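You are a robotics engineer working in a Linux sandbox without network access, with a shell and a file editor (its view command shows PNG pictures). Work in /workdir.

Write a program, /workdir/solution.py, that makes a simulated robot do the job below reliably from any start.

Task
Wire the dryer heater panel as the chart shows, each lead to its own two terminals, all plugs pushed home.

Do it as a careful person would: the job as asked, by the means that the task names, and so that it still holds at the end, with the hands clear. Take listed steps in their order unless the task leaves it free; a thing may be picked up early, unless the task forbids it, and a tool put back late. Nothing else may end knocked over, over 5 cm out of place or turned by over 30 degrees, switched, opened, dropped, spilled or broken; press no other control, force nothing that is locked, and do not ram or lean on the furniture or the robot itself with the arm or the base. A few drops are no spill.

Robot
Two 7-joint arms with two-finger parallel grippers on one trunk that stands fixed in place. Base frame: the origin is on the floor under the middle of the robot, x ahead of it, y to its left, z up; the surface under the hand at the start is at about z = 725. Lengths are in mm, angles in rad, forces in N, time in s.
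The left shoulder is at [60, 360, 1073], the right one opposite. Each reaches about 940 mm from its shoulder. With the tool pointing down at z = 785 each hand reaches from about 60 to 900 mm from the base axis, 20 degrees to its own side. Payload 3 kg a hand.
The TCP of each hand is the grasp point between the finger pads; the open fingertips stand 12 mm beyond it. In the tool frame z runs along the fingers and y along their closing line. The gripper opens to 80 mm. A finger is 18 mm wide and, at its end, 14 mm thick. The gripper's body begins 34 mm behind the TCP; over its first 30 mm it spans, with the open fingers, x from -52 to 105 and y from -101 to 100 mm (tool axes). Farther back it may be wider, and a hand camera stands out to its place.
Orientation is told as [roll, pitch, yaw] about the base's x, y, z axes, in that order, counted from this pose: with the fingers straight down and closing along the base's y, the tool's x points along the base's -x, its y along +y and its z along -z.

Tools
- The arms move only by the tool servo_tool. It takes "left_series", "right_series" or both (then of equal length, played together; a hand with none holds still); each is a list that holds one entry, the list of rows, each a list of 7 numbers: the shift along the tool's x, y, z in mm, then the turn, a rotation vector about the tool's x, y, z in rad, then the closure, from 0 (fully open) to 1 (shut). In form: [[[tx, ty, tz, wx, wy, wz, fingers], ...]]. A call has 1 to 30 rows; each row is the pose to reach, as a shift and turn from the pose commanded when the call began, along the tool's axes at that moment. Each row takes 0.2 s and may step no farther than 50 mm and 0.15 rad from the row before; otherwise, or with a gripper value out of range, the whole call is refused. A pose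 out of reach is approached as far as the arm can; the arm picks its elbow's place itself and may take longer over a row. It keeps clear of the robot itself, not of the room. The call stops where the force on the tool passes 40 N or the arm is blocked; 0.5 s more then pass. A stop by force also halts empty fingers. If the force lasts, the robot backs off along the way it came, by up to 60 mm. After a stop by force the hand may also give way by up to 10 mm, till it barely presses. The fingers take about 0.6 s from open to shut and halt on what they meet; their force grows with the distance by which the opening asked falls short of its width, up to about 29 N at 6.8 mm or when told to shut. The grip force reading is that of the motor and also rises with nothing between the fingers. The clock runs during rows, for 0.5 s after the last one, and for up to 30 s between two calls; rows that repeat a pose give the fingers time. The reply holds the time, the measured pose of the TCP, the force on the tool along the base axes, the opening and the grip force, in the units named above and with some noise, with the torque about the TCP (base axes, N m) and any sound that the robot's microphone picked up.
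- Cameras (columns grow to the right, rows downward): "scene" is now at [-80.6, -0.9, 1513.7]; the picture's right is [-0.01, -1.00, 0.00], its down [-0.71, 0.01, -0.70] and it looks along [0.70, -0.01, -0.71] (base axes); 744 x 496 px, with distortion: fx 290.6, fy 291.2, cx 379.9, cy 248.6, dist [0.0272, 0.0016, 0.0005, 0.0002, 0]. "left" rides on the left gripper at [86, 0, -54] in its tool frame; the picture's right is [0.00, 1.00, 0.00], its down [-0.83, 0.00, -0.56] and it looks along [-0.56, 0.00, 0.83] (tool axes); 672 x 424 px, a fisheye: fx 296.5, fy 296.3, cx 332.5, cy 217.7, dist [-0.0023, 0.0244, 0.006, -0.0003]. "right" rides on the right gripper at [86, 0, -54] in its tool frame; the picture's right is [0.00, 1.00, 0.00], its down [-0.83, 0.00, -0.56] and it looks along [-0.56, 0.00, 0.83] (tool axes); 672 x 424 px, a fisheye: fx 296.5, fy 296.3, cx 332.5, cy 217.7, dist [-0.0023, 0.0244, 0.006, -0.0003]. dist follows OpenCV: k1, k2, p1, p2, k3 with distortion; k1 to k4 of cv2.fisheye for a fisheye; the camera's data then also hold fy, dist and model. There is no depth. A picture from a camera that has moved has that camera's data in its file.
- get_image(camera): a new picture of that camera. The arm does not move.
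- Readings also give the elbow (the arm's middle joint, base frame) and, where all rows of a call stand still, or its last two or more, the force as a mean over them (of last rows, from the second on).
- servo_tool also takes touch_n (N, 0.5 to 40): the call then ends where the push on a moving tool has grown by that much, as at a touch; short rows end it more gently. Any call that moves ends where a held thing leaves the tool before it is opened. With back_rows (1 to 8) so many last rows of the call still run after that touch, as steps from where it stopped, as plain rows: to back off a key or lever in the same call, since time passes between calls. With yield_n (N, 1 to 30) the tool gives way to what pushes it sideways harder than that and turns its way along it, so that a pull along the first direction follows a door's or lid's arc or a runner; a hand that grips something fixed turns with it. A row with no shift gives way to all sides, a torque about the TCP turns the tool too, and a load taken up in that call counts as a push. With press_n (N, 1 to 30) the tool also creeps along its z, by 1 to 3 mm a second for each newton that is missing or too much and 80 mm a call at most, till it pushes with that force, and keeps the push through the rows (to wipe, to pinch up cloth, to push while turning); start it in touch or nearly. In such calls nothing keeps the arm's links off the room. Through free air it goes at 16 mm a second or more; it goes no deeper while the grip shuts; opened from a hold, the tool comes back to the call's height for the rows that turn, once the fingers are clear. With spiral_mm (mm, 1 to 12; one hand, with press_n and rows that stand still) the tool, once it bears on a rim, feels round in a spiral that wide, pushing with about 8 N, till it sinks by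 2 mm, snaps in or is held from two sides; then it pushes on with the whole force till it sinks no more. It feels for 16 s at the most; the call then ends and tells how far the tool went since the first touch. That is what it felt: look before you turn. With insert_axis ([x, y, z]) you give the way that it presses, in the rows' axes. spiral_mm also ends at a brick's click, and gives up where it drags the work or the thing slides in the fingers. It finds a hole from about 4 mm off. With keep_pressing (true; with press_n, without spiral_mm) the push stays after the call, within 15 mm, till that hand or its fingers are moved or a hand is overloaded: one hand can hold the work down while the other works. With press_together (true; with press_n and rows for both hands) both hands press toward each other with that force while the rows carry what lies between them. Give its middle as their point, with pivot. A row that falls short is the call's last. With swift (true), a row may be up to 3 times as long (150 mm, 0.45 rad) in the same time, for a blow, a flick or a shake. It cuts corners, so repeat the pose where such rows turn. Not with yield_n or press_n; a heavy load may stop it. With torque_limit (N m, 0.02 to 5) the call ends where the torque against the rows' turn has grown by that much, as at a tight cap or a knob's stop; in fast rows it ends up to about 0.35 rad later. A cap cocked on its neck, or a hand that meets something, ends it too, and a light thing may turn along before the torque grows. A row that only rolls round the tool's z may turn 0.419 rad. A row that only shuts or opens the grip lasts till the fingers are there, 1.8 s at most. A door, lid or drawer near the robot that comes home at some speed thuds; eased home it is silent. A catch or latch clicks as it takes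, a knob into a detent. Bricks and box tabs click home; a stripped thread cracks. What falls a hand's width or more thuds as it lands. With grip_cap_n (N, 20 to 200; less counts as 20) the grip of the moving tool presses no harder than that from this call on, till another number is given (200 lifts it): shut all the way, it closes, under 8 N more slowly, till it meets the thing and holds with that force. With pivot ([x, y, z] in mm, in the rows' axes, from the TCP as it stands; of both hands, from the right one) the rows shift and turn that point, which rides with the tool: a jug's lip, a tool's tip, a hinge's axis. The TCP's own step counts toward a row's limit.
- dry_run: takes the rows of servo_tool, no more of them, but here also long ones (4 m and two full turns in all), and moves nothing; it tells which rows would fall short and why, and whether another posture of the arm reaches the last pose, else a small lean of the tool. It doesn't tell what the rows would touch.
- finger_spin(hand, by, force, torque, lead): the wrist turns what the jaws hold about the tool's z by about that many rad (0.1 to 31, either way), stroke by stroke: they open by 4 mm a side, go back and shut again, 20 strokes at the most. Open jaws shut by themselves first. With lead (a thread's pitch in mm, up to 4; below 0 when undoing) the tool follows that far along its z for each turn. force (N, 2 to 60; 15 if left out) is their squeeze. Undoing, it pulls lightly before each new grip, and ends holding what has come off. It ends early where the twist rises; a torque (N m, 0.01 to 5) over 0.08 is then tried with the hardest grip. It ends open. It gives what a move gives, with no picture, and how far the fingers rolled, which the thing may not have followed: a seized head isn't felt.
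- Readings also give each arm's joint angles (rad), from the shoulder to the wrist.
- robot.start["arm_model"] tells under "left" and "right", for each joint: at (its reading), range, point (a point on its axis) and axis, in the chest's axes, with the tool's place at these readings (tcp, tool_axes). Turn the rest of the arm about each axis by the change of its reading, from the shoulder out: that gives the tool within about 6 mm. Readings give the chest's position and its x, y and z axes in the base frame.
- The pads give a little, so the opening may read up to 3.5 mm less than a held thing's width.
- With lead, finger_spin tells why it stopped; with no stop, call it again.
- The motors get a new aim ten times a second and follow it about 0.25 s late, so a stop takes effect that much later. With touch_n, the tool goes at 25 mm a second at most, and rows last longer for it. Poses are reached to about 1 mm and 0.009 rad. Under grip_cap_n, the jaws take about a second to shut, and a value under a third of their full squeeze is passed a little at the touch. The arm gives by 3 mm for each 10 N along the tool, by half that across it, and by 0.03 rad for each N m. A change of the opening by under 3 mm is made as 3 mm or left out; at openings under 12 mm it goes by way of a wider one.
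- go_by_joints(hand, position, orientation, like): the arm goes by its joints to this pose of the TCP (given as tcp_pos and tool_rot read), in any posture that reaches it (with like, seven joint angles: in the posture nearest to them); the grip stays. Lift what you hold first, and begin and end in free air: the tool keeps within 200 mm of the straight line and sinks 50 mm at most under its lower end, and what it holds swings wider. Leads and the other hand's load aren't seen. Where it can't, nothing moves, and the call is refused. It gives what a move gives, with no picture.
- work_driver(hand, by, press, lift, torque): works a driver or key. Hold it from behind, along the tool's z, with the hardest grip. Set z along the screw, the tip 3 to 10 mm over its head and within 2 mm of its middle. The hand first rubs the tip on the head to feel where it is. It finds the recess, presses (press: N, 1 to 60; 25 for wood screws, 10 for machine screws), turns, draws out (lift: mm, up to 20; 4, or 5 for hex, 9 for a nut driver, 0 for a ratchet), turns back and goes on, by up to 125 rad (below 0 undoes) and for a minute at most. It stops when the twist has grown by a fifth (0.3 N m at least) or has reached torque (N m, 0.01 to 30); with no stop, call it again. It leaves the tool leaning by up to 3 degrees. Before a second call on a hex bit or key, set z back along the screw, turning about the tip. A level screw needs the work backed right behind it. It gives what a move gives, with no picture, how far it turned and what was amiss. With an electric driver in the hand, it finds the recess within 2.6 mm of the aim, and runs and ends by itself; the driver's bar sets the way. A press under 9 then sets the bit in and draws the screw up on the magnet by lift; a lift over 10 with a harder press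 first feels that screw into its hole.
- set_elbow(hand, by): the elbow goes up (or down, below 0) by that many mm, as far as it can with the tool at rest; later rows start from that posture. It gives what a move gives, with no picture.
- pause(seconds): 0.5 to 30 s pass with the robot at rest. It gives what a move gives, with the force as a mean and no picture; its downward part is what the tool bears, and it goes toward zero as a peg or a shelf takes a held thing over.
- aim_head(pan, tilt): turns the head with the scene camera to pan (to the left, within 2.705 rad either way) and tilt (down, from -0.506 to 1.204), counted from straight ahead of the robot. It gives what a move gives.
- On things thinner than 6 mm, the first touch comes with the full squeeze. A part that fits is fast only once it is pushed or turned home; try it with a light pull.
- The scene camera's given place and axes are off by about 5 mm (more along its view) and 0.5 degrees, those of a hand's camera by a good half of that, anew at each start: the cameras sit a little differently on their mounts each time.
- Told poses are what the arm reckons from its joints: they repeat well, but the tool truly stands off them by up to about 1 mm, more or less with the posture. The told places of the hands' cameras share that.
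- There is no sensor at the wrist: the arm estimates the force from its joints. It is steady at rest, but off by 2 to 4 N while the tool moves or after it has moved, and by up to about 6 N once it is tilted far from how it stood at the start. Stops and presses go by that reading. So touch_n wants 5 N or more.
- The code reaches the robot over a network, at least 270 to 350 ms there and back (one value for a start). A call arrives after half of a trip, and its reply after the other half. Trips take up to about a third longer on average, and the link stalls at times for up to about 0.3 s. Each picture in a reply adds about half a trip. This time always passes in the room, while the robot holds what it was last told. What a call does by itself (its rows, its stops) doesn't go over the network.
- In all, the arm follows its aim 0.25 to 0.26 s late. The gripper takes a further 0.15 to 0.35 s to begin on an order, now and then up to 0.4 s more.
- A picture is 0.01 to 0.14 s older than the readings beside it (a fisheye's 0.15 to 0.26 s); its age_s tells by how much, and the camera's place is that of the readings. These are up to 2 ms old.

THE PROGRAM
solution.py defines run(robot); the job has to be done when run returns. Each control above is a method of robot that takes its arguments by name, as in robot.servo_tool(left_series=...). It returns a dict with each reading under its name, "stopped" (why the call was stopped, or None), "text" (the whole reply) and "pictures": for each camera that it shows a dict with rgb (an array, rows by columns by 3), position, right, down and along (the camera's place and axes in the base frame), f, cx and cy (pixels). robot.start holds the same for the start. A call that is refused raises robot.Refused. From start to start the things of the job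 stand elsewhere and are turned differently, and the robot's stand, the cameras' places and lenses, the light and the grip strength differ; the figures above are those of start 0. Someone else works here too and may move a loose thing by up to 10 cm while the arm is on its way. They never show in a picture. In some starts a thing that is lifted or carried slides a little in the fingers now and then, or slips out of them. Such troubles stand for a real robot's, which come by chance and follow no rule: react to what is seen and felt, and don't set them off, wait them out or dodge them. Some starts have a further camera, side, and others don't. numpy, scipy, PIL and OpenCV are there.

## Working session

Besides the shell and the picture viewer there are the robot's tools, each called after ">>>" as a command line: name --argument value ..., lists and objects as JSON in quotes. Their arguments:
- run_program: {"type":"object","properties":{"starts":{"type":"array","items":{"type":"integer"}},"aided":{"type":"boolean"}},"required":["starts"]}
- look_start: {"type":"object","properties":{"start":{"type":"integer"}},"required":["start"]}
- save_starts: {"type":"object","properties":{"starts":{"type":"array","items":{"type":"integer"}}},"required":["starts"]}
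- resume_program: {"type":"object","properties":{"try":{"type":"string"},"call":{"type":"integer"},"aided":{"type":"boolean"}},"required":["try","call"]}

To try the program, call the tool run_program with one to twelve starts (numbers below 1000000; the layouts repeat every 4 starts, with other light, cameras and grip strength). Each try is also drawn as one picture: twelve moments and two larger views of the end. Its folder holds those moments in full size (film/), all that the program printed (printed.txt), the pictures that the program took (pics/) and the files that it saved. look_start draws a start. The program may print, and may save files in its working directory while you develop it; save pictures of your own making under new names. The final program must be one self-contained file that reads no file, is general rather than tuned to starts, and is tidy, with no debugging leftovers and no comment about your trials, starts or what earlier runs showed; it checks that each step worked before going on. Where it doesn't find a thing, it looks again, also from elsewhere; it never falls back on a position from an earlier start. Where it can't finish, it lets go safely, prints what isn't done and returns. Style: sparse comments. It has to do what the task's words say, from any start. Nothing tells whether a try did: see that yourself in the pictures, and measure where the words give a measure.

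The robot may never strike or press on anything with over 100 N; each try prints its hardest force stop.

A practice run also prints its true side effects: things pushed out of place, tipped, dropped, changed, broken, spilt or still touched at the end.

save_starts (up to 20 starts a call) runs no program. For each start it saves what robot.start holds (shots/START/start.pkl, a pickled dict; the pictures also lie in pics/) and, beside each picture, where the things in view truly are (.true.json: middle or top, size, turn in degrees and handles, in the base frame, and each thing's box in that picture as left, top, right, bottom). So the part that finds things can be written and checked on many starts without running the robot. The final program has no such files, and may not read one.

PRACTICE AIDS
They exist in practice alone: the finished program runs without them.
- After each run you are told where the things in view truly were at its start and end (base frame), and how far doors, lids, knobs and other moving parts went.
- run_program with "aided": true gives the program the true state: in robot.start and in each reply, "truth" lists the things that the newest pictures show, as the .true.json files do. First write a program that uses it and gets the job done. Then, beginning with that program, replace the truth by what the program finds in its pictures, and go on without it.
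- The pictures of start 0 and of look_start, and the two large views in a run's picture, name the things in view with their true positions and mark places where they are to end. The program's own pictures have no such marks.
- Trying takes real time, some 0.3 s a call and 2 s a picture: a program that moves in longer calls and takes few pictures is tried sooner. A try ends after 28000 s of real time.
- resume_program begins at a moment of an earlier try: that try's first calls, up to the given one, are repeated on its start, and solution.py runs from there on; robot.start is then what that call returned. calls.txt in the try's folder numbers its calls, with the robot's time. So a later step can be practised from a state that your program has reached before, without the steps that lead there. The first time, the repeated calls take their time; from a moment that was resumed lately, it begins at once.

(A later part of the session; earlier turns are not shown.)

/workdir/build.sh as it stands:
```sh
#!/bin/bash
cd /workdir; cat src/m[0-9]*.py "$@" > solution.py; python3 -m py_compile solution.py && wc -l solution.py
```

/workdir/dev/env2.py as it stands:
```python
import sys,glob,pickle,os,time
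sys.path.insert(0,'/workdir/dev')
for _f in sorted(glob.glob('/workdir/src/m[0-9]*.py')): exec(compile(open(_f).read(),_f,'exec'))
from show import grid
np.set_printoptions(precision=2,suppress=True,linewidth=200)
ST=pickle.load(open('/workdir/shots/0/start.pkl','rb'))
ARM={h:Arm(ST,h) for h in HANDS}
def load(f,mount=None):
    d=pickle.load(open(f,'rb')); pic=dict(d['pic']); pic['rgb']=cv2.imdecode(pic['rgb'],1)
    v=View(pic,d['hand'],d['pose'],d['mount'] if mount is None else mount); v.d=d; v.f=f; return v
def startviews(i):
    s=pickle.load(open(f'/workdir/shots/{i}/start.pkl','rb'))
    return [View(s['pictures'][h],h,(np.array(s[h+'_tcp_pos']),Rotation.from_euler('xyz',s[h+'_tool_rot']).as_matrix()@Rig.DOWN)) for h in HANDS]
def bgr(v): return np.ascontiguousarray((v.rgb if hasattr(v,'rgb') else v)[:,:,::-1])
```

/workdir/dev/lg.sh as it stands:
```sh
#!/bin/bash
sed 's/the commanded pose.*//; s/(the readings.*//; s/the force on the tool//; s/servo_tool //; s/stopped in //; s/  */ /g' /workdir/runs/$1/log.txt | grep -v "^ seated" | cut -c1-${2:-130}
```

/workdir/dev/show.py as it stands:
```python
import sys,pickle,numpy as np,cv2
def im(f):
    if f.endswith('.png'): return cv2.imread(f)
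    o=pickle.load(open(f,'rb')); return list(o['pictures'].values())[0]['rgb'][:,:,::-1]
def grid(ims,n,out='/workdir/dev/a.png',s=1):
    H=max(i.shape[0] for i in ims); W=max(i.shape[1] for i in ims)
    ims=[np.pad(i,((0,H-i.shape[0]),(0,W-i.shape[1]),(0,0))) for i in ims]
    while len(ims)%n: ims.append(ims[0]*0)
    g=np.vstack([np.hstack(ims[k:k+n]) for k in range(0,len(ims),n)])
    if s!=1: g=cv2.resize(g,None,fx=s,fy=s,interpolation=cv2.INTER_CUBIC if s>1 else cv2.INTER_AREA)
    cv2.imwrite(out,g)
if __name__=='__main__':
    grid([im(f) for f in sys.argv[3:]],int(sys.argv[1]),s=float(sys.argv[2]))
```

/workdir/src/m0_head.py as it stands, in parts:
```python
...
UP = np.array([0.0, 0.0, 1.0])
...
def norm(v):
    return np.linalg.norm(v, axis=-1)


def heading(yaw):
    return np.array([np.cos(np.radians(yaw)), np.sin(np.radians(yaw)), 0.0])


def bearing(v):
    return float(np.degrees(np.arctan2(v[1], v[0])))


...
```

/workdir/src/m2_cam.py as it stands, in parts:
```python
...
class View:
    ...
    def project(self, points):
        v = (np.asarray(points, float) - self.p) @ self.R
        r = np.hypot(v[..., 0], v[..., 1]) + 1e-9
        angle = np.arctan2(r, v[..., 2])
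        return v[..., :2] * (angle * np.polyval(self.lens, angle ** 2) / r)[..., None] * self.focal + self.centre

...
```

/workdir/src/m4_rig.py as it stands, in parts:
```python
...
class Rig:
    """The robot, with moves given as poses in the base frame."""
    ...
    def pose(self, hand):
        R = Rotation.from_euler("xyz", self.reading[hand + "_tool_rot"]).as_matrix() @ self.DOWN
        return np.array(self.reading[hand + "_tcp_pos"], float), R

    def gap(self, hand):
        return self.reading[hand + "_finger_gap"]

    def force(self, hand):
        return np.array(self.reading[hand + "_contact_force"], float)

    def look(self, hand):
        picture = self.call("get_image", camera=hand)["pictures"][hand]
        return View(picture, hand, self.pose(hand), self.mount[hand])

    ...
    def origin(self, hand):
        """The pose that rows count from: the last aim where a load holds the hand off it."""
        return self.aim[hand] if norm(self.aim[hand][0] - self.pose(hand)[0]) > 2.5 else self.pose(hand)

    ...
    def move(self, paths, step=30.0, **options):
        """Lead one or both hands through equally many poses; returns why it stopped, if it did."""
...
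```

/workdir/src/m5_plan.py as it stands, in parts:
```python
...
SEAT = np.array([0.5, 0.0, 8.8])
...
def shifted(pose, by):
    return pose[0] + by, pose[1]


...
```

>>> run_program --starts '[20,24,25,26,27,28,29,30]' --aided true

```text
start 20: the program ran to its end; ended at 1658 s after 779 calls; force stops 1, the hardest at 40 N; side effects: none; picture: runs/033_start20/film.png
truly, at the start (base frame, mm): red lead middle [766.0, -244.0, 728.0]; red plug middle [640.0, -283.0, 730.0], turned -173.0 degrees; red plug middle [882.0, -177.0, 730.0], turned -150.0 degrees; orange lead middle [742.0, 393.0, 728.0]; orange plug middle [609.0, 413.0, 730.0], turned 178.0 degrees; orange plug middle [875.0, 374.0, 730.0], turned 164.0 degrees; yellow lead middle [787.0, 302.0, 728.0]; yellow plug middle [652.0, 296.0, 730.0], turned -171.0 degrees; yellow plug middle [921.0, 309.0, 730.0], turned 176.0 degrees; blue lead middle [694.0, 272.0, 728.0]; blue plug middle [559.0, 267.0, 730.0], turned -170.0 degrees; blue plug middle [828.0, 278.0, 730.0], turned 177.0 degrees; purple lead middle [790.0, -241.0, 729.0]; purple plug middle [658.0, -212.0, 730.0], turned 160.0 degrees; purple plug middle [923.0, -261.0, 730.0], turned -174.0 degrees; white lead middle [792.0, -363.0, 728.0]
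truly, at the end (base frame, mm): red lead middle [704.0, 87.0, 791.0]; red plug middle [690.0, 161.0, 772.0], turned 59.0 degrees; red plug middle [690.0, 49.0, 772.0], turned 151.0 degrees; orange lead middle [752.0, -28.0, 826.0]; orange plug middle [690.0, 11.0, 772.0], turned 24.0 degrees; orange plug middle [790.0, -101.0, 773.0], turned -71.0 degrees; yellow lead middle [745.0, -108.0, 823.0]; yellow plug middle [691.0, -139.0, 772.0], turned 1.0 degrees; yellow plug middle [790.0, -139.0, 772.0], turned -78.0 degrees; blue lead middle [746.0, -57.0, 819.0]; blue plug middle [690.0, -101.0, 772.0], turned -69.0 degrees; blue plug middle [790.0, 11.0, 772.0], turned -129.0 degrees; purple lead middle [798.0, 97.0, 840.0]; purple plug middle [790.0, 49.0, 772.0], turned 59.0 degrees; purple plug middle [790.0, 161.0, 772.0], turned 81.0 degrees; white lead middle [747.0, 174.0, 828.0]
Setback 251 blue push_in<plug_first the plug did not go into terminal 10
SLOW in 315 T10 right 80.0 shift [-2.3 -2.9  0.7] end -13.5 4 -0.5/-0.6 -0.4/-0.5 -0.7/-0.7 -0.5/-2.1
All leads are plugged in as the chart shows.

start 24: the program ran to its end; ended at 1494 s after 707 calls; force stops 0; side effects: none; picture: runs/033_start24/film.png
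truly, at the start (base frame, mm): red lead middle [766.0, -243.0, 728.0]; red plug middle [640.0, -283.0, 730.0], turned -173.0 degrees; red plug middle [883.0, -176.0, 730.0], turned -150.0 degrees; orange lead middle [742.0, 393.0, 728.0]; orange plug middle [609.0, 413.0, 730.0], turned 178.0 degrees; orange plug middle [875.0, 375.0, 730.0], turned 164.0 degrees; yellow lead middle [787.0, 302.0, 728.0]; yellow plug middle [652.0, 296.0, 730.0], turned -171.0 degrees; yellow plug middle [921.0, 310.0, 730.0], turned 176.0 degrees; blue lead middle [693.0, 272.0, 728.0]; blue plug middle [559.0, 267.0, 730.0], turned -170.0 degrees; blue plug middle [828.0, 278.0, 730.0], turned 177.0 degrees; purple lead middle [790.0, -241.0, 729.0]; purple plug middle [658.0, -212.0, 730.0], turned 160.0 degrees; purple plug middle [923.0, -261.0, 730.0], turned -174.0 degrees; white lead middle [792.0, -363.0, 728.0]
truly, at the end (base frame, mm): red lead middle [704.0, 88.0, 790.0]; red plug middle [690.0, 161.0, 772.0], turned 44.0 degrees; red plug middle [690.0, 49.0, 772.0], turned 153.0 degrees; orange lead middle [748.0, -29.0, 827.0]; orange plug middle [690.0, 11.0, 772.0], turned 27.0 degrees; orange plug middle [790.0, -101.0, 772.0], turned -69.0 degrees; yellow lead middle [744.0, -110.0, 826.0]; yellow plug middle [690.0, -139.0, 772.0], turned 22.0 degrees; yellow plug middle [790.0, -139.0, 772.0], turned -91.0 degrees; blue lead middle [743.0, -43.0, 826.0]; blue plug middle [691.0, -101.0, 773.0], turned -40.0 degrees; blue plug middle [790.0, 11.0, 772.0], turned -97.0 degrees; purple lead middle [795.0, 97.0, 840.0]; purple plug middle [790.0, 49.0, 772.0], turned 74.0 degrees; purple plug middle [790.0, 161.0, 772.0], turned 74.0 degrees; white lead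 middle [745.0, 175.0, 830.0]
Setback 612 yellow take the fingers missed the hanging plug
All leads are plugged in as the chart shows.

start 25: the program ran to its end; ended at 1395 s after 653 calls; force stops 2, the hardest at 40 N; side effects: none; picture: runs/033_start25/film.png
truly, at the start (base frame, mm): red lead middle [771.0, -229.0, 729.0]; red plug middle [646.0, -280.0, 730.0], turned -166.0 degrees; red plug middle [895.0, -177.0, 730.0], turned -156.0 degrees; orange lead middle [770.0, 430.0, 728.0]; orange plug middle [636.0, 444.0, 730.0], turned -180.0 degrees; orange plug middle [904.0, 416.0, 730.0], turned 167.0 degrees; yellow lead middle [689.0, 289.0, 728.0]; yellow plug middle [554.0, 296.0, 730.0], turned -177.0 degrees; yellow plug middle [823.0, 283.0, 730.0], turned 170.0 degrees; blue lead middle [754.0, 328.0, 728.0]; blue plug middle [619.0, 333.0, 730.0], turned -175.0 degrees; blue plug middle [888.0, 324.0, 730.0], turned 172.0 degrees; purple lead middle [765.0, -235.0, 728.0]; purple plug middle [632.0, -218.0, 730.0], turned -171.0 degrees; purple plug middle [898.0, -251.0, 730.0], turned 172.0 degrees; white lead middle [678.0, -359.0, 728.0]
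truly, at the end (base frame, mm): red lead middle [703.0, 86.0, 794.0]; red plug middle [690.0, 161.0, 772.0], turned 40.0 degrees; red plug middle [690.0, 49.0, 772.0], turned 149.0 degrees; orange lead middle [756.0, -28.0, 824.0]; orange plug middle [691.0, 11.0, 772.0], turned 34.0 degrees; orange plug middle [790.0, -101.0, 772.0], turned -71.0 degrees; yellow lead middle [750.0, -106.0, 819.0]; yellow plug middle [691.0, -139.0, 772.0], turned 17.0 degrees; yellow plug middle [790.0, -139.0, 772.0], turned -87.0 degrees; blue lead middle [741.0, -34.0, 822.0]; blue plug middle [690.0, -101.0, 772.0], turned -42.0 degrees; blue plug middle [790.0, 11.0, 772.0], turned -100.0 degrees; purple lead middle [793.0, 97.0, 841.0]; purple plug middle [790.0, 49.0, 772.0], turned 74.0 degrees; purple plug middle [790.0, 161.0, 772.0], turned 73.0 degrees; white lead middle [749.0, 173.0, 828.0]
All leads are plugged in as the chart shows.

start 26: the program ran to its end; ended at 1129 s after 551 calls; force stops 1, the hardest at 40 N; side effects: heater white lead a is still touched; picture: runs/033_start26/film.png
truly, at the start (base frame, mm): red lead middle [756.0, -323.0, 729.0]; red plug middle [631.0, -273.0, 730.0], turned 160.0 degrees; red plug middle [883.0, -367.0, 730.0], turned 164.0 degrees; orange lead middle [797.0, 425.0, 728.0]; orange plug middle [662.0, 429.0, 730.0], turned -175.0 degrees; orange plug middle [932.0, 421.0, 730.0], turned 171.0 degrees; yellow lead middle [703.0, 267.0, 728.0]; yellow plug middle [570.0, 246.0, 730.0], turned -165.0 degrees; yellow plug middle [836.0, 288.0, 730.0], turned -178.0 degrees; blue lead middle [772.0, 308.0, 728.0]; blue plug middle [638.0, 325.0, 730.0], turned -180.0 degrees; blue plug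 middle [906.0, 292.0, 730.0], turned 167.0 degrees; purple lead middle [679.0, -211.0, 728.0]; purple plug middle [548.0, -180.0, 730.0], turned 173.0 degrees; purple plug middle [811.0, -241.0, 730.0], turned 160.0 degrees; white lead middle [773.0, -304.0, 728.0]
truly, at the end (base frame, mm): red lead middle [758.0, -320.0, 728.0]; red plug middle [884.0, -367.0, 730.0], turned 152.0 degrees; orange lead middle [797.0, 425.0, 728.0]; orange plug middle [662.0, 429.0, 730.0], turned -175.0 degrees; orange plug middle [932.0, 421.0, 730.0], turned 171.0 degrees; yellow lead middle [703.0, 267.0, 728.0]; yellow plug middle [570.0, 246.0, 730.0], turned -165.0 degrees; yellow plug middle [836.0, 288.0, 730.0], turned 180.0 degrees; blue lead middle [849.0, -374.0, 734.0]; blue plug middle [882.0, -304.0, 731.0], turned -121.0 degrees; purple lead middle [795.0, 97.0, 841.0]; purple plug middle [790.0, 49.0, 772.0], turned 82.0 degrees; purple plug middle [790.0, 161.0, 772.0], turned 60.0 degrees; white lead middle [769.0, 173.0, 837.0]; white plug middle [700.0, 200.0, 798.0], turned 43.0 degrees; wiring chart middle [989.0, 29.0, 861.0], turned -84.0 degrees
lue go<raise_to_stage the right hand was stopped: it fell short
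Setback 335 blue go<raise_to_stage the right hand was stopped: it fell short
Setback 339 blue go<raise_to_stage the right hand was stopped: it fell short
Setback 343 blue go<raise_to_stage the right hand was stopped: it fell short
Setback 347 blue go<raise_to_stage the right hand was stopped: it fell short
Setback 351 blue go<raise_to_stage the right hand was stopped: it fell short
Setback 357 blue go<raise_to_stage<lay_down the right hand was stopped: it fell short
Setback 549 white push_in<plug_second the plug did not go into terminal 1
EXC _attempt:1447 < connect:1323 < work:1348 < run:1355 < run:1457 RuntimeError('too many')

start 27: the program ran to its end; ended at 1630 s after 784 calls; force stops 0; side effects: none; picture: runs/033_start27/film.png
truly, at the start (base frame, mm): red lead middle [679.0, -275.0, 728.0]; red plug middle [545.0, -266.0, 730.0], turned -177.0 degrees; red plug middle [814.0, -281.0, 730.0], turned 172.0 degrees; orange lead middle [766.0, 412.0, 728.0]; orange plug middle [635.0, 443.0, 730.0], turned 173.0 degrees; orange plug middle [898.0, 383.0, 730.0], turned 160.0 degrees; yellow lead middle [751.0, 272.0, 728.0]; yellow plug middle [620.0, 303.0, 730.0], turned 173.0 degrees; yellow plug middle [882.0, 241.0, 730.0], turned 159.0 degrees; blue lead middle [695.0, 376.0, 728.0]; blue plug middle [572.0, 431.0, 730.0], turned 164.0 degrees; blue plug middle [819.0, 323.0, 730.0], turned 151.0 degrees; purple lead middle [735.0, -226.0, 728.0]; purple plug middle [601.0, -219.0, 730.0], turned -176.0 degrees; purple plug middle [870.0, -232.0, 730.0], turned 170.0 degrees; white lead middle [707.0, -358.0, 728.0]
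truly, at the end (base frame, mm): red lead middle [700.0, 88.0, 789.0]; red plug middle [691.0, 161.0, 773.0], turned 27.0 degrees; red plug middle [690.0, 49.0, 772.0], turned 151.0 degrees; orange lead middle [751.0, -30.0, 825.0]; orange plug middle [690.0, 11.0, 772.0], turned 33.0 degrees; orange plug middle [790.0, -102.0, 773.0], turned -68.0 degrees; yellow lead middle [742.0, -110.0, 826.0]; yellow plug middle [690.0, -139.0, 772.0], turned 22.0 degrees; yellow plug middle [790.0, -139.0, 773.0], turned -92.0 degrees; blue lead middle [745.0, -62.0, 824.0]; blue plug middle [690.0, -101.0, 772.0], turned -42.0 degrees; blue plug middle [790.0, 11.0, 772.0], turned -102.0 degrees; purple lead middle [788.0, 90.0, 838.0]; purple plug middle [790.0, 49.0, 772.0], turned 79.0 degrees; purple plug middle [790.0, 160.0, 772.0], turned 75.0 degrees; white lead middle [745.0, 173.0, 828.0]
Setback 461 red push_in<plug_first the plug did not go into terminal 2
SLOW in 545 T3 left 0.0 shift [0.4 0.3 0.3] end -9.4 6 -0.3/-0.3 -0.2/-0.2 -0.3/-0.3 -0.4/-5.1
All leads are plugged in as the chart shows.

start 28: the program ran to its end; ended at 2107 s after 996 calls; force stops 1, the hardest at 40 N; side effects: none; picture: runs/033_start28/film.png
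truly, at the start (base frame, mm): red lead middle [766.0, -244.0, 728.0]; red plug middle [640.0, -283.0, 730.0], turned -173.0 degrees; red plug middle [882.0, -177.0, 730.0], turned -150.0 degrees; orange lead middle [742.0, 393.0, 728.0]; orange plug middle [609.0, 413.0, 730.0], turned 178.0 degrees; orange plug middle [875.0, 374.0, 730.0], turned 164.0 degrees; yellow lead middle [787.0, 302.0, 728.0]; yellow plug middle [652.0, 296.0, 730.0], turned -171.0 degrees; yellow plug middle [921.0, 309.0, 730.0], turned 176.0 degrees; blue lead middle [694.0, 272.0, 728.0]; blue plug middle [559.0, 267.0, 730.0], turned -170.0 degrees; blue plug middle [828.0, 278.0, 730.0], turned 177.0 degrees; purple lead middle [790.0, -241.0, 729.0]; purple plug middle [658.0, -212.0, 730.0], turned 160.0 degrees; purple plug middle [923.0, -261.0, 730.0], turned -174.0 degrees; white lead middle [792.0, -363.0, 728.0]
truly, at the end (base frame, mm): red lead middle [708.0, 89.0, 792.0]; red plug middle [691.0, 161.0, 773.0], turned 59.0 degrees; red plug middle [690.0, 49.0, 772.0], turned 153.0 degrees; orange lead middle [752.0, -28.0, 822.0]; orange plug middle [690.0, 11.0, 772.0], turned 21.0 degrees; orange plug middle [790.0, -101.0, 772.0], turned -66.0 degrees; yellow lead middle [745.0, -108.0, 822.0]; yellow plug middle [690.0, -139.0, 772.0], turned 13.0 degrees; yellow plug middle [790.0, -139.0, 772.0], turned -89.0 degrees; blue lead middle [752.0, -67.0, 816.0]; blue plug middle [690.0, -101.0, 772.0], turned -49.0 degrees; blue plug middle [790.0, 11.0, 772.0], turned -86.0 degrees; purple lead middle [794.0, 98.0, 841.0]; purple plug middle [790.0, 48.0, 773.0], turned 79.0 degrees; purple plug middle [790.0, 161.0, 772.0], turned 63.0 degrees; white lead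 middle [750.0, 170.0, 822.0]
Setback 308 blue push_in<plug_first the plug did not go into terminal 10
Setback 507 white push_in<plug_second the plug did not go into terminal 1
Setback 690 red push_in<plug_first the plug did not go into terminal 2
Setback 899 yellow take the fingers missed the hanging plug
All leads are plugged in as the chart shows.

start 29: the program ran to its end; ended at 1468 s after 691 calls; force stops 0; side effects: none; picture: runs/033_start29/film.png
truly, at the start (base frame, mm): red lead middle [771.0, -229.0, 729.0]; red plug middle [646.0, -280.0, 730.0], turned -166.0 degrees; red plug middle [895.0, -177.0, 730.0], turned -156.0 degrees; orange lead middle [770.0, 429.0, 728.0]; orange plug middle [636.0, 444.0, 730.0], turned -180.0 degrees; orange plug middle [904.0, 416.0, 730.0], turned 167.0 degrees; yellow lead middle [689.0, 289.0, 728.0]; yellow plug middle [554.0, 296.0, 730.0], turned -177.0 degrees; yellow plug middle [823.0, 283.0, 730.0], turned 170.0 degrees; blue lead middle [754.0, 327.0, 728.0]; blue plug middle [619.0, 333.0, 730.0], turned -175.0 degrees; blue plug middle [889.0, 323.0, 730.0], turned 172.0 degrees; purple lead middle [765.0, -235.0, 728.0]; purple plug middle [632.0, -218.0, 730.0], turned -171.0 degrees; purple plug middle [898.0, -251.0, 730.0], turned 172.0 degrees; white lead middle [678.0, -359.0, 728.0]
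truly, at the end (base frame, mm): red lead middle [704.0, 86.0, 792.0]; red plug middle [690.0, 160.0, 773.0], turned 38.0 degrees; red plug middle [690.0, 49.0, 772.0], turned 154.0 degrees; orange lead middle [747.0, -31.0, 829.0]; orange plug middle [690.0, 11.0, 772.0], turned 14.0 degrees; orange plug middle [790.0, -101.0, 772.0], turned -40.0 degrees; yellow lead middle [745.0, -109.0, 821.0]; yellow plug middle [690.0, -139.0, 772.0], turned 1.0 degrees; yellow plug middle [790.0, -139.0, 772.0], turned -88.0 degrees; blue lead middle [742.0, -42.0, 826.0]; blue plug middle [690.0, -101.0, 772.0], turned -49.0 degrees; blue plug middle [790.0, 11.0, 772.0], turned -101.0 degrees; purple lead middle [796.0, 97.0, 840.0]; purple plug middle [790.0, 49.0, 772.0], turned 71.0 degrees; purple plug middle [790.0, 161.0, 772.0], turned 77.0 degrees; white lead middle [747.0, 175.0, 827.0]
SLOW in 543 T11 right 110.0 shift [-0.2 -0.4 -0.1] end -14.5 6 0.9/0.9 0.9/0.9 0.7/0.7 0.1/-1.7
All leads are plugged in as the chart shows.

start 30: the program ran to its end; ended at 1708 s after 807 calls; force stops 0; side effects: none; picture: runs/033_start30/film.png
truly, at the start (base frame, mm): red lead middle [756.0, -323.0, 729.0]; red plug middle [631.0, -273.0, 730.0], turned 160.0 degrees; red plug middle [883.0, -367.0, 730.0], turned 164.0 degrees; orange lead middle [797.0, 425.0, 728.0]; orange plug middle [662.0, 429.0, 730.0], turned -175.0 degrees; orange plug middle [932.0, 421.0, 730.0], turned 171.0 degrees; yellow lead middle [703.0, 267.0, 728.0]; yellow plug middle [570.0, 246.0, 730.0], turned -165.0 degrees; yellow plug middle [836.0, 288.0, 730.0], turned -178.0 degrees; blue lead middle [772.0, 308.0, 728.0]; blue plug middle [638.0, 325.0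, 730.0], turned -180.0 degrees; blue plug middle [906.0, 292.0, 730.0], turned 167.0 degrees; purple lead middle [679.0, -211.0, 728.0]; purple plug middle [548.0, -180.0, 730.0], turned 173.0 degrees; purple plug middle [811.0, -241.0, 730.0], turned 160.0 degrees; white lead middle [773.0, -304.0, 728.0]
truly, at the end (base frame, mm): red lead middle [707.0, 88.0, 792.0]; red plug middle [691.0, 161.0, 773.0], turned 58.0 degrees; red plug middle [690.0, 49.0, 772.0], turned 152.0 degrees; orange lead middle [751.0, -28.0, 823.0]; orange plug middle [690.0, 11.0, 772.0], turned 26.0 degrees; orange plug middle [790.0, -102.0, 772.0], turned -65.0 degrees; yellow lead middle [743.0, -109.0, 822.0]; yellow plug middle [690.0, -139.0, 772.0], turned 26.0 degrees; yellow plug middle [790.0, -140.0, 773.0], turned -84.0 degrees; blue lead middle [742.0, -37.0, 816.0]; blue plug middle [690.0, -101.0, 773.0], turned -129.0 degrees; blue plug middle [790.0, 11.0, 772.0], turned -98.0 degrees; purple lead middle [791.0, 99.0, 841.0]; purple plug middle [790.0, 49.0, 772.0], turned 77.0 degrees; purple plug middle [790.0, 161.0, 772.0], turned 62.0 degrees; white lead middle [747.0, 174.0, 828.0]
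Setback 302 blue push_in<plug_second the plug did not go into terminal 5
All leads are plugged in as the chart shows.
```

```bash
cd /workdir; dev/lg.sh 033_start26 150 | sed -n '14,200p'
```

```text
===== blue 131 277.7
 lifted 141 left [642.1 325.1 740.5] 10.9 (58, 234.0)
 hang 151 right [ 1. -3.9 -5.1] err [ 0.6 0.3 -0.1] tilt 3 [ 0. -9.] [94. 87. 87.] blue
 pushed -1.0 pitch -3.0 roll 9
 taken right ahead 0.5 left 0.1 down 2.7 tilt 10 gap 11.1
 hang 170 left [ 5.1 -5.1 -3.8] err [ 0.7 -1. 0.2] tilt 4 [0. 9.] [96. 84. 92.] blue
 pushed 0.1 pitch -3.0 roll 9
 taken left ahead 0.9 left 0.1 down 1.3 tilt 11 gap 11.3
 hover right ahead 0.9 left -0.5 down 3.0 tilt 4 gap 11.1
 in 195 T10 right 80.0 shift [-0.5 0.7 -0. ] end -8.8 1 -0.1/-3.0
 hover left ahead 0.3 left 0.2 down 1.2 tilt 1 gap 11.1
 [210 t=453.8] ['row 15 (left hand): TOUCH']
 [211 t=459.1] ['row 22 (left hand): TOUCH']
 probes 0.3/-4.5 -3.9/-3.9 -5.9/-6.0 -4.2/-4.2 -4.1/-4.1 -4.2/-4.2
 probing left ahead -0.1 left 0.2 down -3.2 tilt 9 gap 10.1
 probes 0.3/-4.5 -3.9/-3.9 -5.9/-6.0 -4.2/-4.2 -4.1/-4.1 -4.2/-4.2 -4.0/-4.0 -4.8/-4.2 -5.5/-5.9 -4.0/-4.0 -4.1/-4.1 -4.0/-4.0 -4.4/-4.3 -4.0/-4.1
 probing left ahead -0.2 left -0.4 down -2.1 tilt 9 gap 10.1
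Setback 300 blue push_in<plug_second the plug did not go into terminal 5
 [309 t=654.1] ['heard: pop']
 hang 321 left [-4.1 -2. 9.7] err [0.4 0.1 0.7] tilt 33 [-3. 29.] [93. 86. 95.] blue
 [327 t=708.6] ['right hand out of reach, approached as far as the arm can: row 8 (row 8: the arm is stretched; short by 7.0 mm and 0.0 rad)']
Setback 327 blue go<lay_down<take the right hand was stopped: it fell short
 [331 t=711.7] ['right hand out of reach, approached as far as the arm can: row 1 (row 1: the arm is stretched; short by 8.0 mm and 0.0 rad)']
Setback 331 blue go<raise_to_stage the right hand was stopped: it fell short
 [335 t=715.0] ['right hand out of reach, approached as far as the arm can: row 1 (row 1: the arm is stretched; short by 10.0 mm and 0.0 rad)']
Setback 335 blue go<raise_to_stage the right hand was stopped: it fell short
 [339 t=718.1] ['right hand out of reach, approached as far as the arm can: row 1 (row 1: the arm is stretched; short by 8.0 mm and 0.0 rad)']
Setback 339 blue go<raise_to_stage the right hand was stopped: it fell short
 [343 t=721.4] ['right hand out of reach, approached as far as the arm can: row 1 (row 1: the arm is stretched; short by 7.0 mm and 0.0 rad)']
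Setback 343 blue go<raise_to_stage the right hand was stopped: it fell short
 [347 t=724.7] ['right hand out of reach, approached as far as the arm can: row 1 (row 1: the arm is stretched; short by 9.0 mm and 0.0 rad)']
Setback 347 blue go<raise_to_stage the right hand was stopped: it fell short
 [351 t=728.1] ['right hand out of reach, approached as far as the arm can: row 1 (row 1: the arm is stretched; short by 8.0 mm and 0.0 rad)']
Setback 351 blue go<raise_to_stage the right hand was stopped: it fell short
 [357 t=733.5] ['right hand out of reach, approached as far as the arm can: row 1 (row 1: the arm is stretched; short by 7.0 mm and 0.0 rad)']
Setback 357 blue go<raise_to_stage<lay_down the right hand was stopped: it fell short
 [360 t=735.9] ['heard: thud, thud']
===== white 374 761.1
 lifted 388 right [ 644.4 -337.5 739.5] 10.9 (58, 234.0)
 hang 398 left [ 3.6 3.3 -6.1] err [ 3.1 63.4 -231.1] tilt 90 [-2. 3.] [85. 68. 87.] None
 pushed -1.9 pitch 0.0 roll 12
 hang 418 right [-2.3 3.9 -0.9] err None tilt None [-1. -9.] [80. 75. 87.] None
 pushed 0.2 pitch -3.1 roll 10
 hover left ahead 108.9 left -64.1 down -80.9 tilt 2 gap 10.9
 [440 t=907.4] ['row 16 (left hand): TOUCH']
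 in 442 T7 left -90.0 shift [ 0.4 -1.1 0.2] end -11.0 1 -2.3/-9.0
 hover right ahead 0.2 left -0.0 down 3.0 tilt 2 gap 10.9
 [457 t=948.6] ['row 16 (right hand): TOUCH']
 [458 t=954.0] ['row 23 (right hand): TOUCH']
 probes -0.4/-2.9 -2.9/-2.9 -4.6/-4.8 -2.7/-2.7 -3.2/-3.0 -2.8/-2.8
 probing right ahead -1.3 left -0.5 down -1.4 tilt 10 gap 10.1
 probes -0.4/-2.9 -2.9/-2.9 -4.6/-4.8 -2.7/-2.7 -3.2/-3.0 -2.8/-2.8 -3.0/-3.0 -3.1/-3.0 -3.6/-3.7 -2.8/-2.8 -3.0/-3.0 -2.8/-2.8 -3.1/-3.0 -3.0/-4.0
 probing right ahead -1.5 left -0.5 down -1.6 tilt 12 gap 10.1
 [547 t=1119.8] ['row 16 (right hand): TOUCH']
 [548 t=1125.9] ['row 27 (right hand): passed its limit at 40 N 
Setback 549 white push_in<plug_second the plug did not go into terminal 1
EXC _attempt:1447 < connect:1323 < work:1348 < run:1355 < run:1457 RuntimeError('too many')
```

```bash
cd /workdir; for s in 20 24 27 28 30; do echo "--- $s"; dev/lg.sh 033_start$s 160 | grep -v '^ \[' | awk '{a[NR]=$0} /^Setback/{for(i=NR-1;i>0&&i>NR-14;i--){ if(a[i]~/hover|hang /){break}}; for(;i<=NR;i++)print a[i]}' ; done; cat runs/033_start*/log.txt | grep pushed | awk '{printf "%s ",$2}'
```

```text
--- 20
 hover right ahead 7.0 left 2.1 down 2.5 tilt 2 gap 11.2
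 probes 0.5/0.3 -1.5/-4.4 0.6/0.5 0.2/0.4 0.6/0.6 -1.1/-3.1
 probing right ahead 6.4 left 2.3 down 3.0 tilt 7 gap 9.9
Setback 251 blue push_in<plug_first the plug did not go into terminal 10
--- 24
 hang 603 right [ 3.9 -5.6 -5.1] err [ 0.8 -0.2 -0.1] tilt 2 [ 2. -3.] [91. 77. 90.] yellow
 pushed -10.6 pitch 0.0 roll 8
Setback 612 yellow take the fingers missed the hanging plug
--- 27
 hover right ahead 0.6 left -0.1 down 2.7 tilt 1 gap 11.0
 probes 2.3/-1.9 1.7/1.7 -0.2/-0.1 1.8/1.8 1.6/1.2 1.9/1.8
 probing right ahead -0.7 left -0.8 down 3.3 tilt 10 gap 11.0
Setback 461 red push_in<plug_first the plug did not go into terminal 2
--- 28
 hover right ahead 5.6 left 0.3 down 4.8 tilt 6 gap 10.8
 probes 2.8/2.5 0.8/-0.7 -5.2/-5.2 -5.4/-5.4 -5.4/-5.5 -5.8/-5.5
 probing right ahead 6.0 left -0.4 down -3.2 tilt 15 gap 9.6
 probes 2.8/2.5 0.8/-0.7 -5.2/-5.2 -5.4/-5.4 -5.4/-5.5 -5.8/-5.5 -5.7/-5.8 -5.7/-6.2 -6.0/-6.0 -5.6/-5.6 -5.8/-5.8 -5.8/-5.9 -5.7/-5.7 -5.8/-5.9
 probing right ahead 5.5 left -0.4 down -3.6 tilt 19 gap 9.6
Setback 308 blue push_in<plug_first the plug did not go into terminal 10
 hover right ahead 1.3 left -0.7 down 5.5 tilt 3 gap 10.8
Setback 507 white push_in<plug_second the plug did not go into terminal 1
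 hover right ahead 1.4 left -0.4 down 2.7 tilt 1 gap 11.2
Setback 690 red push_in<plug_first the plug did not go into terminal 2
 hang 892 right [ 4.4 -6.6 -3.3] err [ 0.7 -1. 2.7] tilt 2 [ 2. -2.] [87. 85. 87.] yellow
 pushed -1.3 pitch 0.0 roll 8
Setback 899 yellow take the fingers missed the hanging plug
--- 30
 hover left ahead 1.7 left 0.2 down 2.3 tilt 2 gap 11.1
 probes 1.2/-3.3 -3.8/-3.9 -5.4/-5.3 -4.0/-4.1 -4.2/-4.7 -4.9/-4.9
 probing left ahead 0.1 left -0.8 down -2.9 tilt 18 gap 10.0
 probes 1.2/-3.3 -3.8/-3.9 -5.4/-5.3 -4.0/-4.1 -4.2/-4.7 -4.9/-4.9 -4.7/-4.8 -4.7/-4.7 -4.9/-4.9 -4.7/-4.8 -5.0/-4.9 -4.7/-4.7 -5.4/-4.8 -5.8/-5.0
 probing left ahead 0.5 left -0.5 down -3.0 tilt 18 gap 10.0
Setback 302 blue push_in<plug_second the plug did not go into terminal 5
1.8 0.4 0.2 0.0 4.5 2.0 2.8 1.4 -0.1 -0.6 0.1 -1.3 0.2 1.8 -1.3 1.7 -1.7 -0.5 0.2 -1.6 0.8 -2.1 0.2 0.2 -2.6 -10.6 1.9 -2.0 0.1 0.2 -1.2 -0.9 -0.6 0.1 -0.8 0.1 -0.4 0.2 0.7 0.4 -1.0 -0.0 -1.0 0.1 -1.9 0.2 1.6 -0.0 -2.0 0.4 -1.2 -1.1 -0.9 -1.1 1.5 -1.3 -0.1 3.1 2.2 2.5 -1.4 1.4 -0.2 3.4 3.9 4.0 -1.1 2.3 0.9 -1.0 3.9 -0.5 0.8 -1.2 0.3 4.9 -0.2 -0.8 -0.7 -1.3 2.0 -1.0 -1.0 1.1 -0.3 0.1 -0.6 -1.2 1.4 -1.6 0.2 3.6 3.6 4.3 -1.6 2.3 1.6 -0.7 1.5 0.2 -1.6 -0.0 0.1 -2.4 1.0 -1.5 -0.1 -1.2 -2.6 -1.8 -1.8 
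```

```bash
cd /workdir; sed -n 203,212p runs/033_start26/calls.txt; cat > dev/x8.py <<'EOF'
def run(robot):
    rig=Rig(robot); rig.note='blue'; h='left'
    def show(tag):
        rig.look(h,tag); T=[t for t in rig.truth if t['name']==rig.note+' plug']; p,R=rig.pose(h)
        t=min(T,key=lambda t:norm(t['centre']-p)); d=R.T@(t['centre']-p)-SEAT
        print(tag,'gap',rig.gap(h),rig.reading[h+'_gripper_force'],'p',p,'F',rig.force(h),'plug',t['centre'],t['tilt'],t.get('turn'),'ahead %.1f down %.1f'%(-.9*d[0]+.44*d[2],.44*d[0]+.9*d[2]))
    show('a'); p,R=rig.pose(h); print(bearing(R[:,2]))
    for k in range(1,8):
        rig.move({h:[(p-UP*2*k,R)]},step=1); show('p%d'%k)
        if rig.sounds: break
EOF
./build.sh src/dbg.py dev/x8.py
```

```text
203 439.4 s get_image
204 440.0 s get_image
205 441.3 s servo_tool
206 442.4 s servo_tool
207 443.5 s servo_tool
208 446.3 s servo_tool
209 449.9 s servo_tool
210 453.8 s servo_tool
211 459.1 s servo_tool
212 460.8 s servo_tool
1403 solution.py
```

>>> resume_program --try "runs/033_start26" --call 208 --aided true

```text
start 26: the program ran to its end; ended at 462 s after 15 calls; force stops 0; side effects: heater blue lead a is still touched; heater blue lead is still touched; picture: runs/034_start26/film.png
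truly, at the start (base frame, mm): red lead middle [756.0, -323.0, 729.0]; red plug middle [631.0, -273.0, 730.0], turned 160.0 degrees; red plug middle [883.0, -367.0, 730.0], turned 164.0 degrees; orange lead middle [797.0, 425.0, 728.0]; orange plug middle [662.0, 429.0, 730.0], turned -175.0 degrees; orange plug middle [932.0, 421.0, 730.0], turned 171.0 degrees; yellow lead middle [703.0, 267.0, 728.0]; yellow plug middle [570.0, 246.0, 730.0], turned -165.0 degrees; yellow plug middle [836.0, 288.0, 730.0], turned -178.0 degrees; blue lead middle [772.0, 308.0, 728.0]; blue plug middle [638.0, 325.0, 730.0], turned -180.0 degrees; blue plug middle [906.0, 292.0, 730.0], turned 167.0 degrees; purple lead middle [679.0, -211.0, 728.0]; purple plug middle [548.0, -180.0, 730.0], turned 173.0 degrees; purple plug middle [811.0, -241.0, 730.0], turned 160.0 degrees; white lead middle [773.0, -304.0, 728.0]
truly, at the end (base frame, mm): red lead middle [756.0, -323.0, 729.0]; red plug middle [631.0, -273.0, 730.0], turned 160.0 degrees; red plug middle [883.0, -367.0, 730.0], turned 164.0 degrees; orange lead middle [797.0, 425.0, 728.0]; orange plug middle [662.0, 429.0, 730.0], turned -175.0 degrees; yellow lead middle [703.0, 267.0, 728.0]; yellow plug middle [570.0, 246.0, 730.0], turned -165.0 degrees; blue lead middle [743.0, -34.0, 817.0]; blue plug middle [691.0, -102.0, 777.0], turned -48.0 degrees; blue plug middle [790.0, 11.0, 772.0], turned -103.0 degrees; purple lead middle [792.0, 97.0, 841.0]; purple plug middle [790.0, 49.0, 772.0], turned 82.0 degrees; white lead middle [773.0, -304.0, 728.0]; white plug middle [643.0, -337.0, 730.0], turned -164.0 degrees; white plug middle [903.0, -268.0, 730.0], turned -171.0 degrees; wiring chart middle [989.0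, 29.0, 861.0], turned -84.0 degrees
a gap 11.1 31.9 p [687.7 -99.2 791.4] F [-2.   0.2 -1.2] plug [691.0, -102.0, 782.0] 2 None ahead 1.3 down 1.1
-39.70597520256605
p1 gap 11.1 31.9 p [687.8 -99.1 790.3] F [-2.9  0.8  2.5] plug [691.0, -102.0, 781.0] 2 None ahead 1.3 down 1.0
p2 gap 11.1 31.9 p [687.9 -99.1 788.9] F [-3.6  1.7  4.9] plug [691.0, -102.0, 779.0] 2 None ahead 1.2 down 1.6
p3 gap 11.1 31.9 p [687.7 -99.3 787.3] F [-3.8  2.2  7.7] plug [691.0, -102.0, 778.0] 2 None ahead 1.2 down 1.0
p4 gap 11.1 32.8 p [688.2 -99.5 786.5] F [-4.9  3.6  9.5] plug [691.0, -102.0, 777.0] 3 None ahead 0.7 down 1.2
p5 gap 11.1 31.6 p [688.5 -99.8 786.2] F [-4.1  3.  13. ] plug [691.0, -102.0, 777.0] 5 None ahead 0.2 down 1.0
p6 gap 11.1 32.3 p [ 688.8 -100.   785.9] F [-5.   3.4 16.3] plug [691.0, -102.0, 777.0] 5 None ahead -0.2 down 0.7
p7 gap 11.1 32.1 p [ 689.1 -100.2  785.7] F [-5.6  3.6 17.5] plug [691.0, -102.0, 777.0] 6 None ahead -0.6 down 0.5
```

```bash
cd /workdir; cat > dev/x8.py <<'EOF'
def run(robot):
    rig=Rig(robot); rig.note='blue'; h='left'
    def show(tag):
        rig.look(h,tag); T=[t for t in rig.truth if t['name']==rig.note+' plug']; p,R=rig.pose(h)
        t=min(T,key=lambda t:norm(t['centre']-p)); d=R.T@(t['centre']-p)-SEAT
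        print(tag,'gap',rig.gap(h),'p',(p-p0)@B,'lean %.1f'%np.degrees(np.arccos(-R[2,2])),'F',rig.force(h)@B,'plug',t['centre'],t['tilt'],'ahead %.1f down %.1f'%(-.9*d[0]+.44*d[2],.44*d[0]+.9*d[2]),rig.sounds)
    p0,R=rig.pose(h); yaw=bearing(R[:,2]); B=np.c_[heading(yaw),heading(yaw+90),UP]; show('a')
    for off in (0,-1.5,-3):
      for k in range(9):
        p=rig.pose(h)[0]; by=(p0+heading(yaw)*off-p)*[1,1,0]-UP*np.clip((20-rig.force(h)[2])*.4,-2,2.5)
        rig.move({h:[shifted(rig.origin(h),by)]},step=1.5); show('p%d'%k)
        if rig.sounds: return
        if rig.force(h)[2]>18 and norm(by[:2])<.4: break
EOF
./build.sh src/dbg.py dev/x8.py
```

```text
1406 solution.py
```

>>> resume_program --try "runs/033_start26" --call 208 --aided true

```text
start 26: the program ran to its end; ended at 460 s after 15 calls; force stops 0; side effects: heater blue lead a is still touched; heater blue lead is still touched; picture: runs/035_start26/film.png
truly, at the start (base frame, mm): red lead middle [756.0, -323.0, 729.0]; red plug middle [631.0, -273.0, 730.0], turned 160.0 degrees; red plug middle [883.0, -367.0, 730.0], turned 164.0 degrees; orange lead middle [797.0, 425.0, 728.0]; orange plug middle [662.0, 429.0, 730.0], turned -175.0 degrees; orange plug middle [932.0, 421.0, 730.0], turned 171.0 degrees; yellow lead middle [703.0, 267.0, 728.0]; yellow plug middle [570.0, 246.0, 730.0], turned -165.0 degrees; yellow plug middle [836.0, 288.0, 730.0], turned -178.0 degrees; blue lead middle [772.0, 308.0, 728.0]; blue plug middle [638.0, 325.0, 730.0], turned -180.0 degrees; blue plug middle [906.0, 292.0, 730.0], turned 167.0 degrees; purple lead middle [679.0, -211.0, 728.0]; purple plug middle [548.0, -180.0, 730.0], turned 173.0 degrees; purple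 plug middle [811.0, -241.0, 730.0], turned 160.0 degrees; white lead middle [773.0, -304.0, 728.0]
truly, at the end (base frame, mm): red lead middle [756.0, -323.0, 729.0]; red plug middle [631.0, -273.0, 730.0], turned 160.0 degrees; red plug middle [883.0, -367.0, 730.0], turned 164.0 degrees; orange lead middle [797.0, 425.0, 728.0]; orange plug middle [662.0, 429.0, 730.0], turned -175.0 degrees; yellow lead middle [703.0, 267.0, 728.0]; yellow plug middle [570.0, 246.0, 730.0], turned -165.0 degrees; blue lead middle [742.0, -33.0, 815.0]; blue plug middle [691.0, -102.0, 773.0], turned -47.0 degrees; blue plug middle [790.0, 11.0, 772.0], turned -103.0 degrees; purple lead middle [792.0, 97.0, 841.0]; purple plug middle [790.0, 49.0, 772.0], turned 82.0 degrees; white lead middle [773.0, -304.0, 728.0]; white plug middle [643.0, -337.0, 730.0], turned -164.0 degrees; white plug middle [903.0, -268.0, 730.0], turned -171.0 degrees; wiring chart middle [989.0, 29.0, 861.0], turned -84.0 degrees
a gap 11.1 p [0. 0. 0.] lean 23.7 F [-1.7 -1.1 -1.2] plug [691.0, -102.0, 782.0] 2 ahead 1.3 down 1.1 []
p0 gap 11.1 p [ 0.   0.1 -1.2] lean 23.7 F [-2.2 -1.1  1.3] plug [691.0, -102.0, 781.0] 2 ahead 1.3 down 0.9 []
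p1 gap 11.1 p [ 0.1  0.2 -2.6] lean 23.7 F [-3.4 -0.6  3. ] plug [691.0, -102.0, 779.0] 2 ahead 1.2 down 1.5 []
p2 gap 11.1 p [ 0.1 -0.  -3.7] lean 23.8 F [-4.1 -0.3  5.5] plug [691.0, -102.0, 778.0] 2 ahead 1.2 down 1.4 []
p3 gap 11.1 p [ 0.2  0.1 -4.5] lean 23.8 F [-5.2 -0.5  8.3] plug [691.0, -102.0, 777.0] 3 ahead 1.1 down 1.6 []
p4 gap 11.1 p [ 0.7  0.1 -5. ] lean 24.1 F [-4.7  0.2 11.7] plug [691.0, -102.0, 777.0] 4 ahead 0.5 down 1.1 []
p5 gap 11.1 p [ 0.7  0.1 -5.6] lean 24.2 F [-4.4 -0.8 14.3] plug [691.0, -102.0, 776.0] 4 ahead 0.5 down 1.6 []
p6 gap 11.1 p [ 0.4  0.  -9.6] lean 24.3 F [-0.5 -0.8  9.3] plug [691.0, -102.0, 773.0] 3 ahead 0.8 down 0.5 ['snap']
```

```bash
cd /workdir; for s in 20 24 25 27 28 29 30; do dev/lg.sh 033_start$s 160 | grep -v '^ \[' | awk -v s=$s '/ hang /{h=$0; p=""; n=0; bad=0} /pushed/{p=p" | "$2" "$4; n++; if($2<-3)bad=1} /taken|Setback.*take/{if(n>1||bad||$0~/Setback/||($4>3||$4<-3)) print s,h,"\n     ",p,"=>",$0; n=0; bad=0}'; done; ls runs/033_start24 | grep -E "v06[01]"; ls runs/033_start28 | grep -E "v0(89|90)"
```

```text
20  hang 265 right [-2.4 9.4 13.7] err [-0.9 0.6 2.7] tilt 36 [ 0. -29.] [87. 71. 94.] blue 
       | 4.5 -20.0 | 2.0 -24.0 | 2.8 -24.0 =>  taken right ahead 1.5 left 3.8 down 4.2 tilt 36 gap 10.0
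24  hang 603 right [ 3.9 -5.6 -5.1] err [ 0.8 -0.2 -0.1] tilt 2 [ 2. -3.] [91. 77. 90.] yellow 
       | -10.6 0.0 => Setback 612 yellow take the fingers missed the hanging plug
27  hang 688 right [ 1. -6.1 -5.4] err [-0. -0.6 0.6] tilt 2 [ 2. -6.] [92. 80. 91.] yellow 
       | 3.1 0.0 | 2.2 -3.1 | 2.5 -5.3 =>  taken right ahead 2.0 left 0.7 down 1.5 tilt 8 gap 11.0
28  hang 168 right [ 2.1 -7.7 -3.9] err [ 0.4 -1.1 2.1] tilt 1 [ 2. -6.] [94. 88. 89.] blue 
       | 3.4 0.0 | 3.9 -3.4 | 4.0 -7.3 =>  taken right ahead 5.6 left 0.3 down 4.2 tilt 10 gap 10.8
28  hang 322 right [ 8.2 7.2 10.5] err [ 0.5 -1.3 2.5] tilt 18 [ -2. -18.] [95. 78. 96.] blue 
       | 2.3 -12.1 | 0.9 -14.4 =>  taken right ahead 1.1 left 0.0 down 3.7 tilt 22 gap 10.8
28  hang 704 right [-0.8 7.4 3. ] err [ 0.5 -1.1 2. ] tilt 8 [-5. -3.] [93. 90. 92.] red 
       | 4.9 0.0 | -0.2 -4.9 =>  taken right ahead 0.5 left -0.3 down 1.2 tilt 17 gap 10.8
28  hang 892 right [ 4.4 -6.6 -3.3] err [ 0.7 -1. 2.7] tilt 2 [ 2. -2.] [87. 85. 87.] yellow 
       | -1.3 0.0 => Setback 899 yellow take the fingers missed the hanging plug
28  hang 914 right [ 2.3 -4.6 -4.3] err [ 0.6 -1. 2.7] tilt 2 [ 2. -2.] [90. 86. 90.] yellow 
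       | 2.0 0.0 | -1.0 -2.0 =>  taken right ahead 1.1 left -0.5 down 2.1 tilt 9 gap 11.2
29  hang 464 right [ 0. -8.4 -5.9] err [-0.8 -0.1 0.1] tilt 1 [ 3. -3.] [92. 82. 90.] orange 
       | 3.6 0.0 | 3.6 -3.6 | 4.3 -7.1 =>  taken right ahead 4.4 left 0.5 down 0.9 tilt 9 gap 11.1
29  hang 606 right [ 0.3 -8.1 -5.3] err [-0.5 -0.8 -0.3] tilt 2 [ 2. -3.] [91. 82. 91.] yellow 
       | 2.3 0.0 | 1.6 -2.3 =>  taken right ahead 1.2 left 0.4 down 0.1 tilt 9 gap 11.3
30  hang 50 left [ 1.3 8.2 -5.6] err [-0.4 0.2 0.4] tilt 1 [-2. 6.] [96. 93. 90.] purple 
       | 1.5 -0.2 =>  taken left ahead 3.3 left -0.6 down 0.9 tilt 12 gap 11.1
v0602_right_locate.pkl
v0603_left_locate.pkl
v0609_left_reach_for.pkl
v0613_left_setback.pkl
v0614_right_setback.pkl
v0891_right_locate.pkl
v0892_left_locate.pkl
v0896_left_reach_for.pkl
v0900_left_setback.pkl
v0901_right_setback.pkl
```

```bash
cd /workdir; sed -n 588,613p runs/033_start24/calls.txt | tr '\n' ';'; cat > dev/t16.py <<'EOF'
exec(open('/workdir/dev/env2.py').read())
ims=[]
for run,ns in (('033_start24',(599,602,603,609,613,614)),('033_start28',(888,891,892,896,900,901))):
    for n in ns:
        f=glob.glob('runs/%s/v%04d*'%(run,n))[0]; v=load(f); T=[t for t in v.d['truth'] if t['name']=='yellow plug']; t=min(T,key=lambda t:t['centre'][2]); print(f[-24:],t['centre'],t['tilt'])
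        c=v.project(np.array([570,25,795.])).astype(int); im=cv2.getRectSubPix(bgr(v),(200,200),tuple(map(float,c))); ims.append(im)
grid(ims,6,s=1.1)
EOF
python3 dev/t16.py
```

```text
588 1245.7 s servo_tool;589 1246.1 s get_image;590 1248.9 s servo_tool;591 1252.4 s servo_tool;592 1253.9 s servo_tool;593 1255.2 s servo_tool;594 1260.5 s servo_tool;595 1264.5 s servo_tool;596 1266.8 s go_by_joints;597 1269.1 s servo_tool;598 1272.4 s pause;599 1272.8 s get_image;600 1274.5 s servo_tool;601 1276.4 s pause;602 1276.7 s get_image;603 1277.3 s get_image;604 1279.9 s servo_tool;605 1282.3 s servo_tool;606 1283.4 s servo_tool;607 1284.5 s servo_tool;608 1286.8 s pause;609 1287.2 s get_image;610 1289.3 s servo_tool;611 1291.0 s servo_tool;612 1292.9 s servo_tool;613 1293.2 s get_image;4/v0599_right_locate.pkl [573.0, 24.0, 790.0] 2
4/v0602_right_locate.pkl [572.0, 24.0, 790.0] 2
24/v0603_left_locate.pkl [572.0, 24.0, 790.0] 2
v0609_left_reach_for.pkl [572.0, 52.0, 788.0] 5
4/v0613_left_setback.pkl [571.0, 35.0, 788.0] 4
/v0614_right_setback.pkl [570.0, 33.0, 788.0] 3
8/v0888_right_locate.pkl [573.0, 25.0, 789.0] 2
8/v0891_right_locate.pkl [572.0, 24.0, 789.0] 2
28/v0892_left_locate.pkl [572.0, 24.0, 789.0] 2
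v0896_left_reach_for.pkl [573.0, 50.0, 787.0] 5
8/v0900_left_setback.pkl [571.0, 33.0, 788.0] 4
/v0901_right_setback.pkl [571.0, 31.0, 788.0] 3
```

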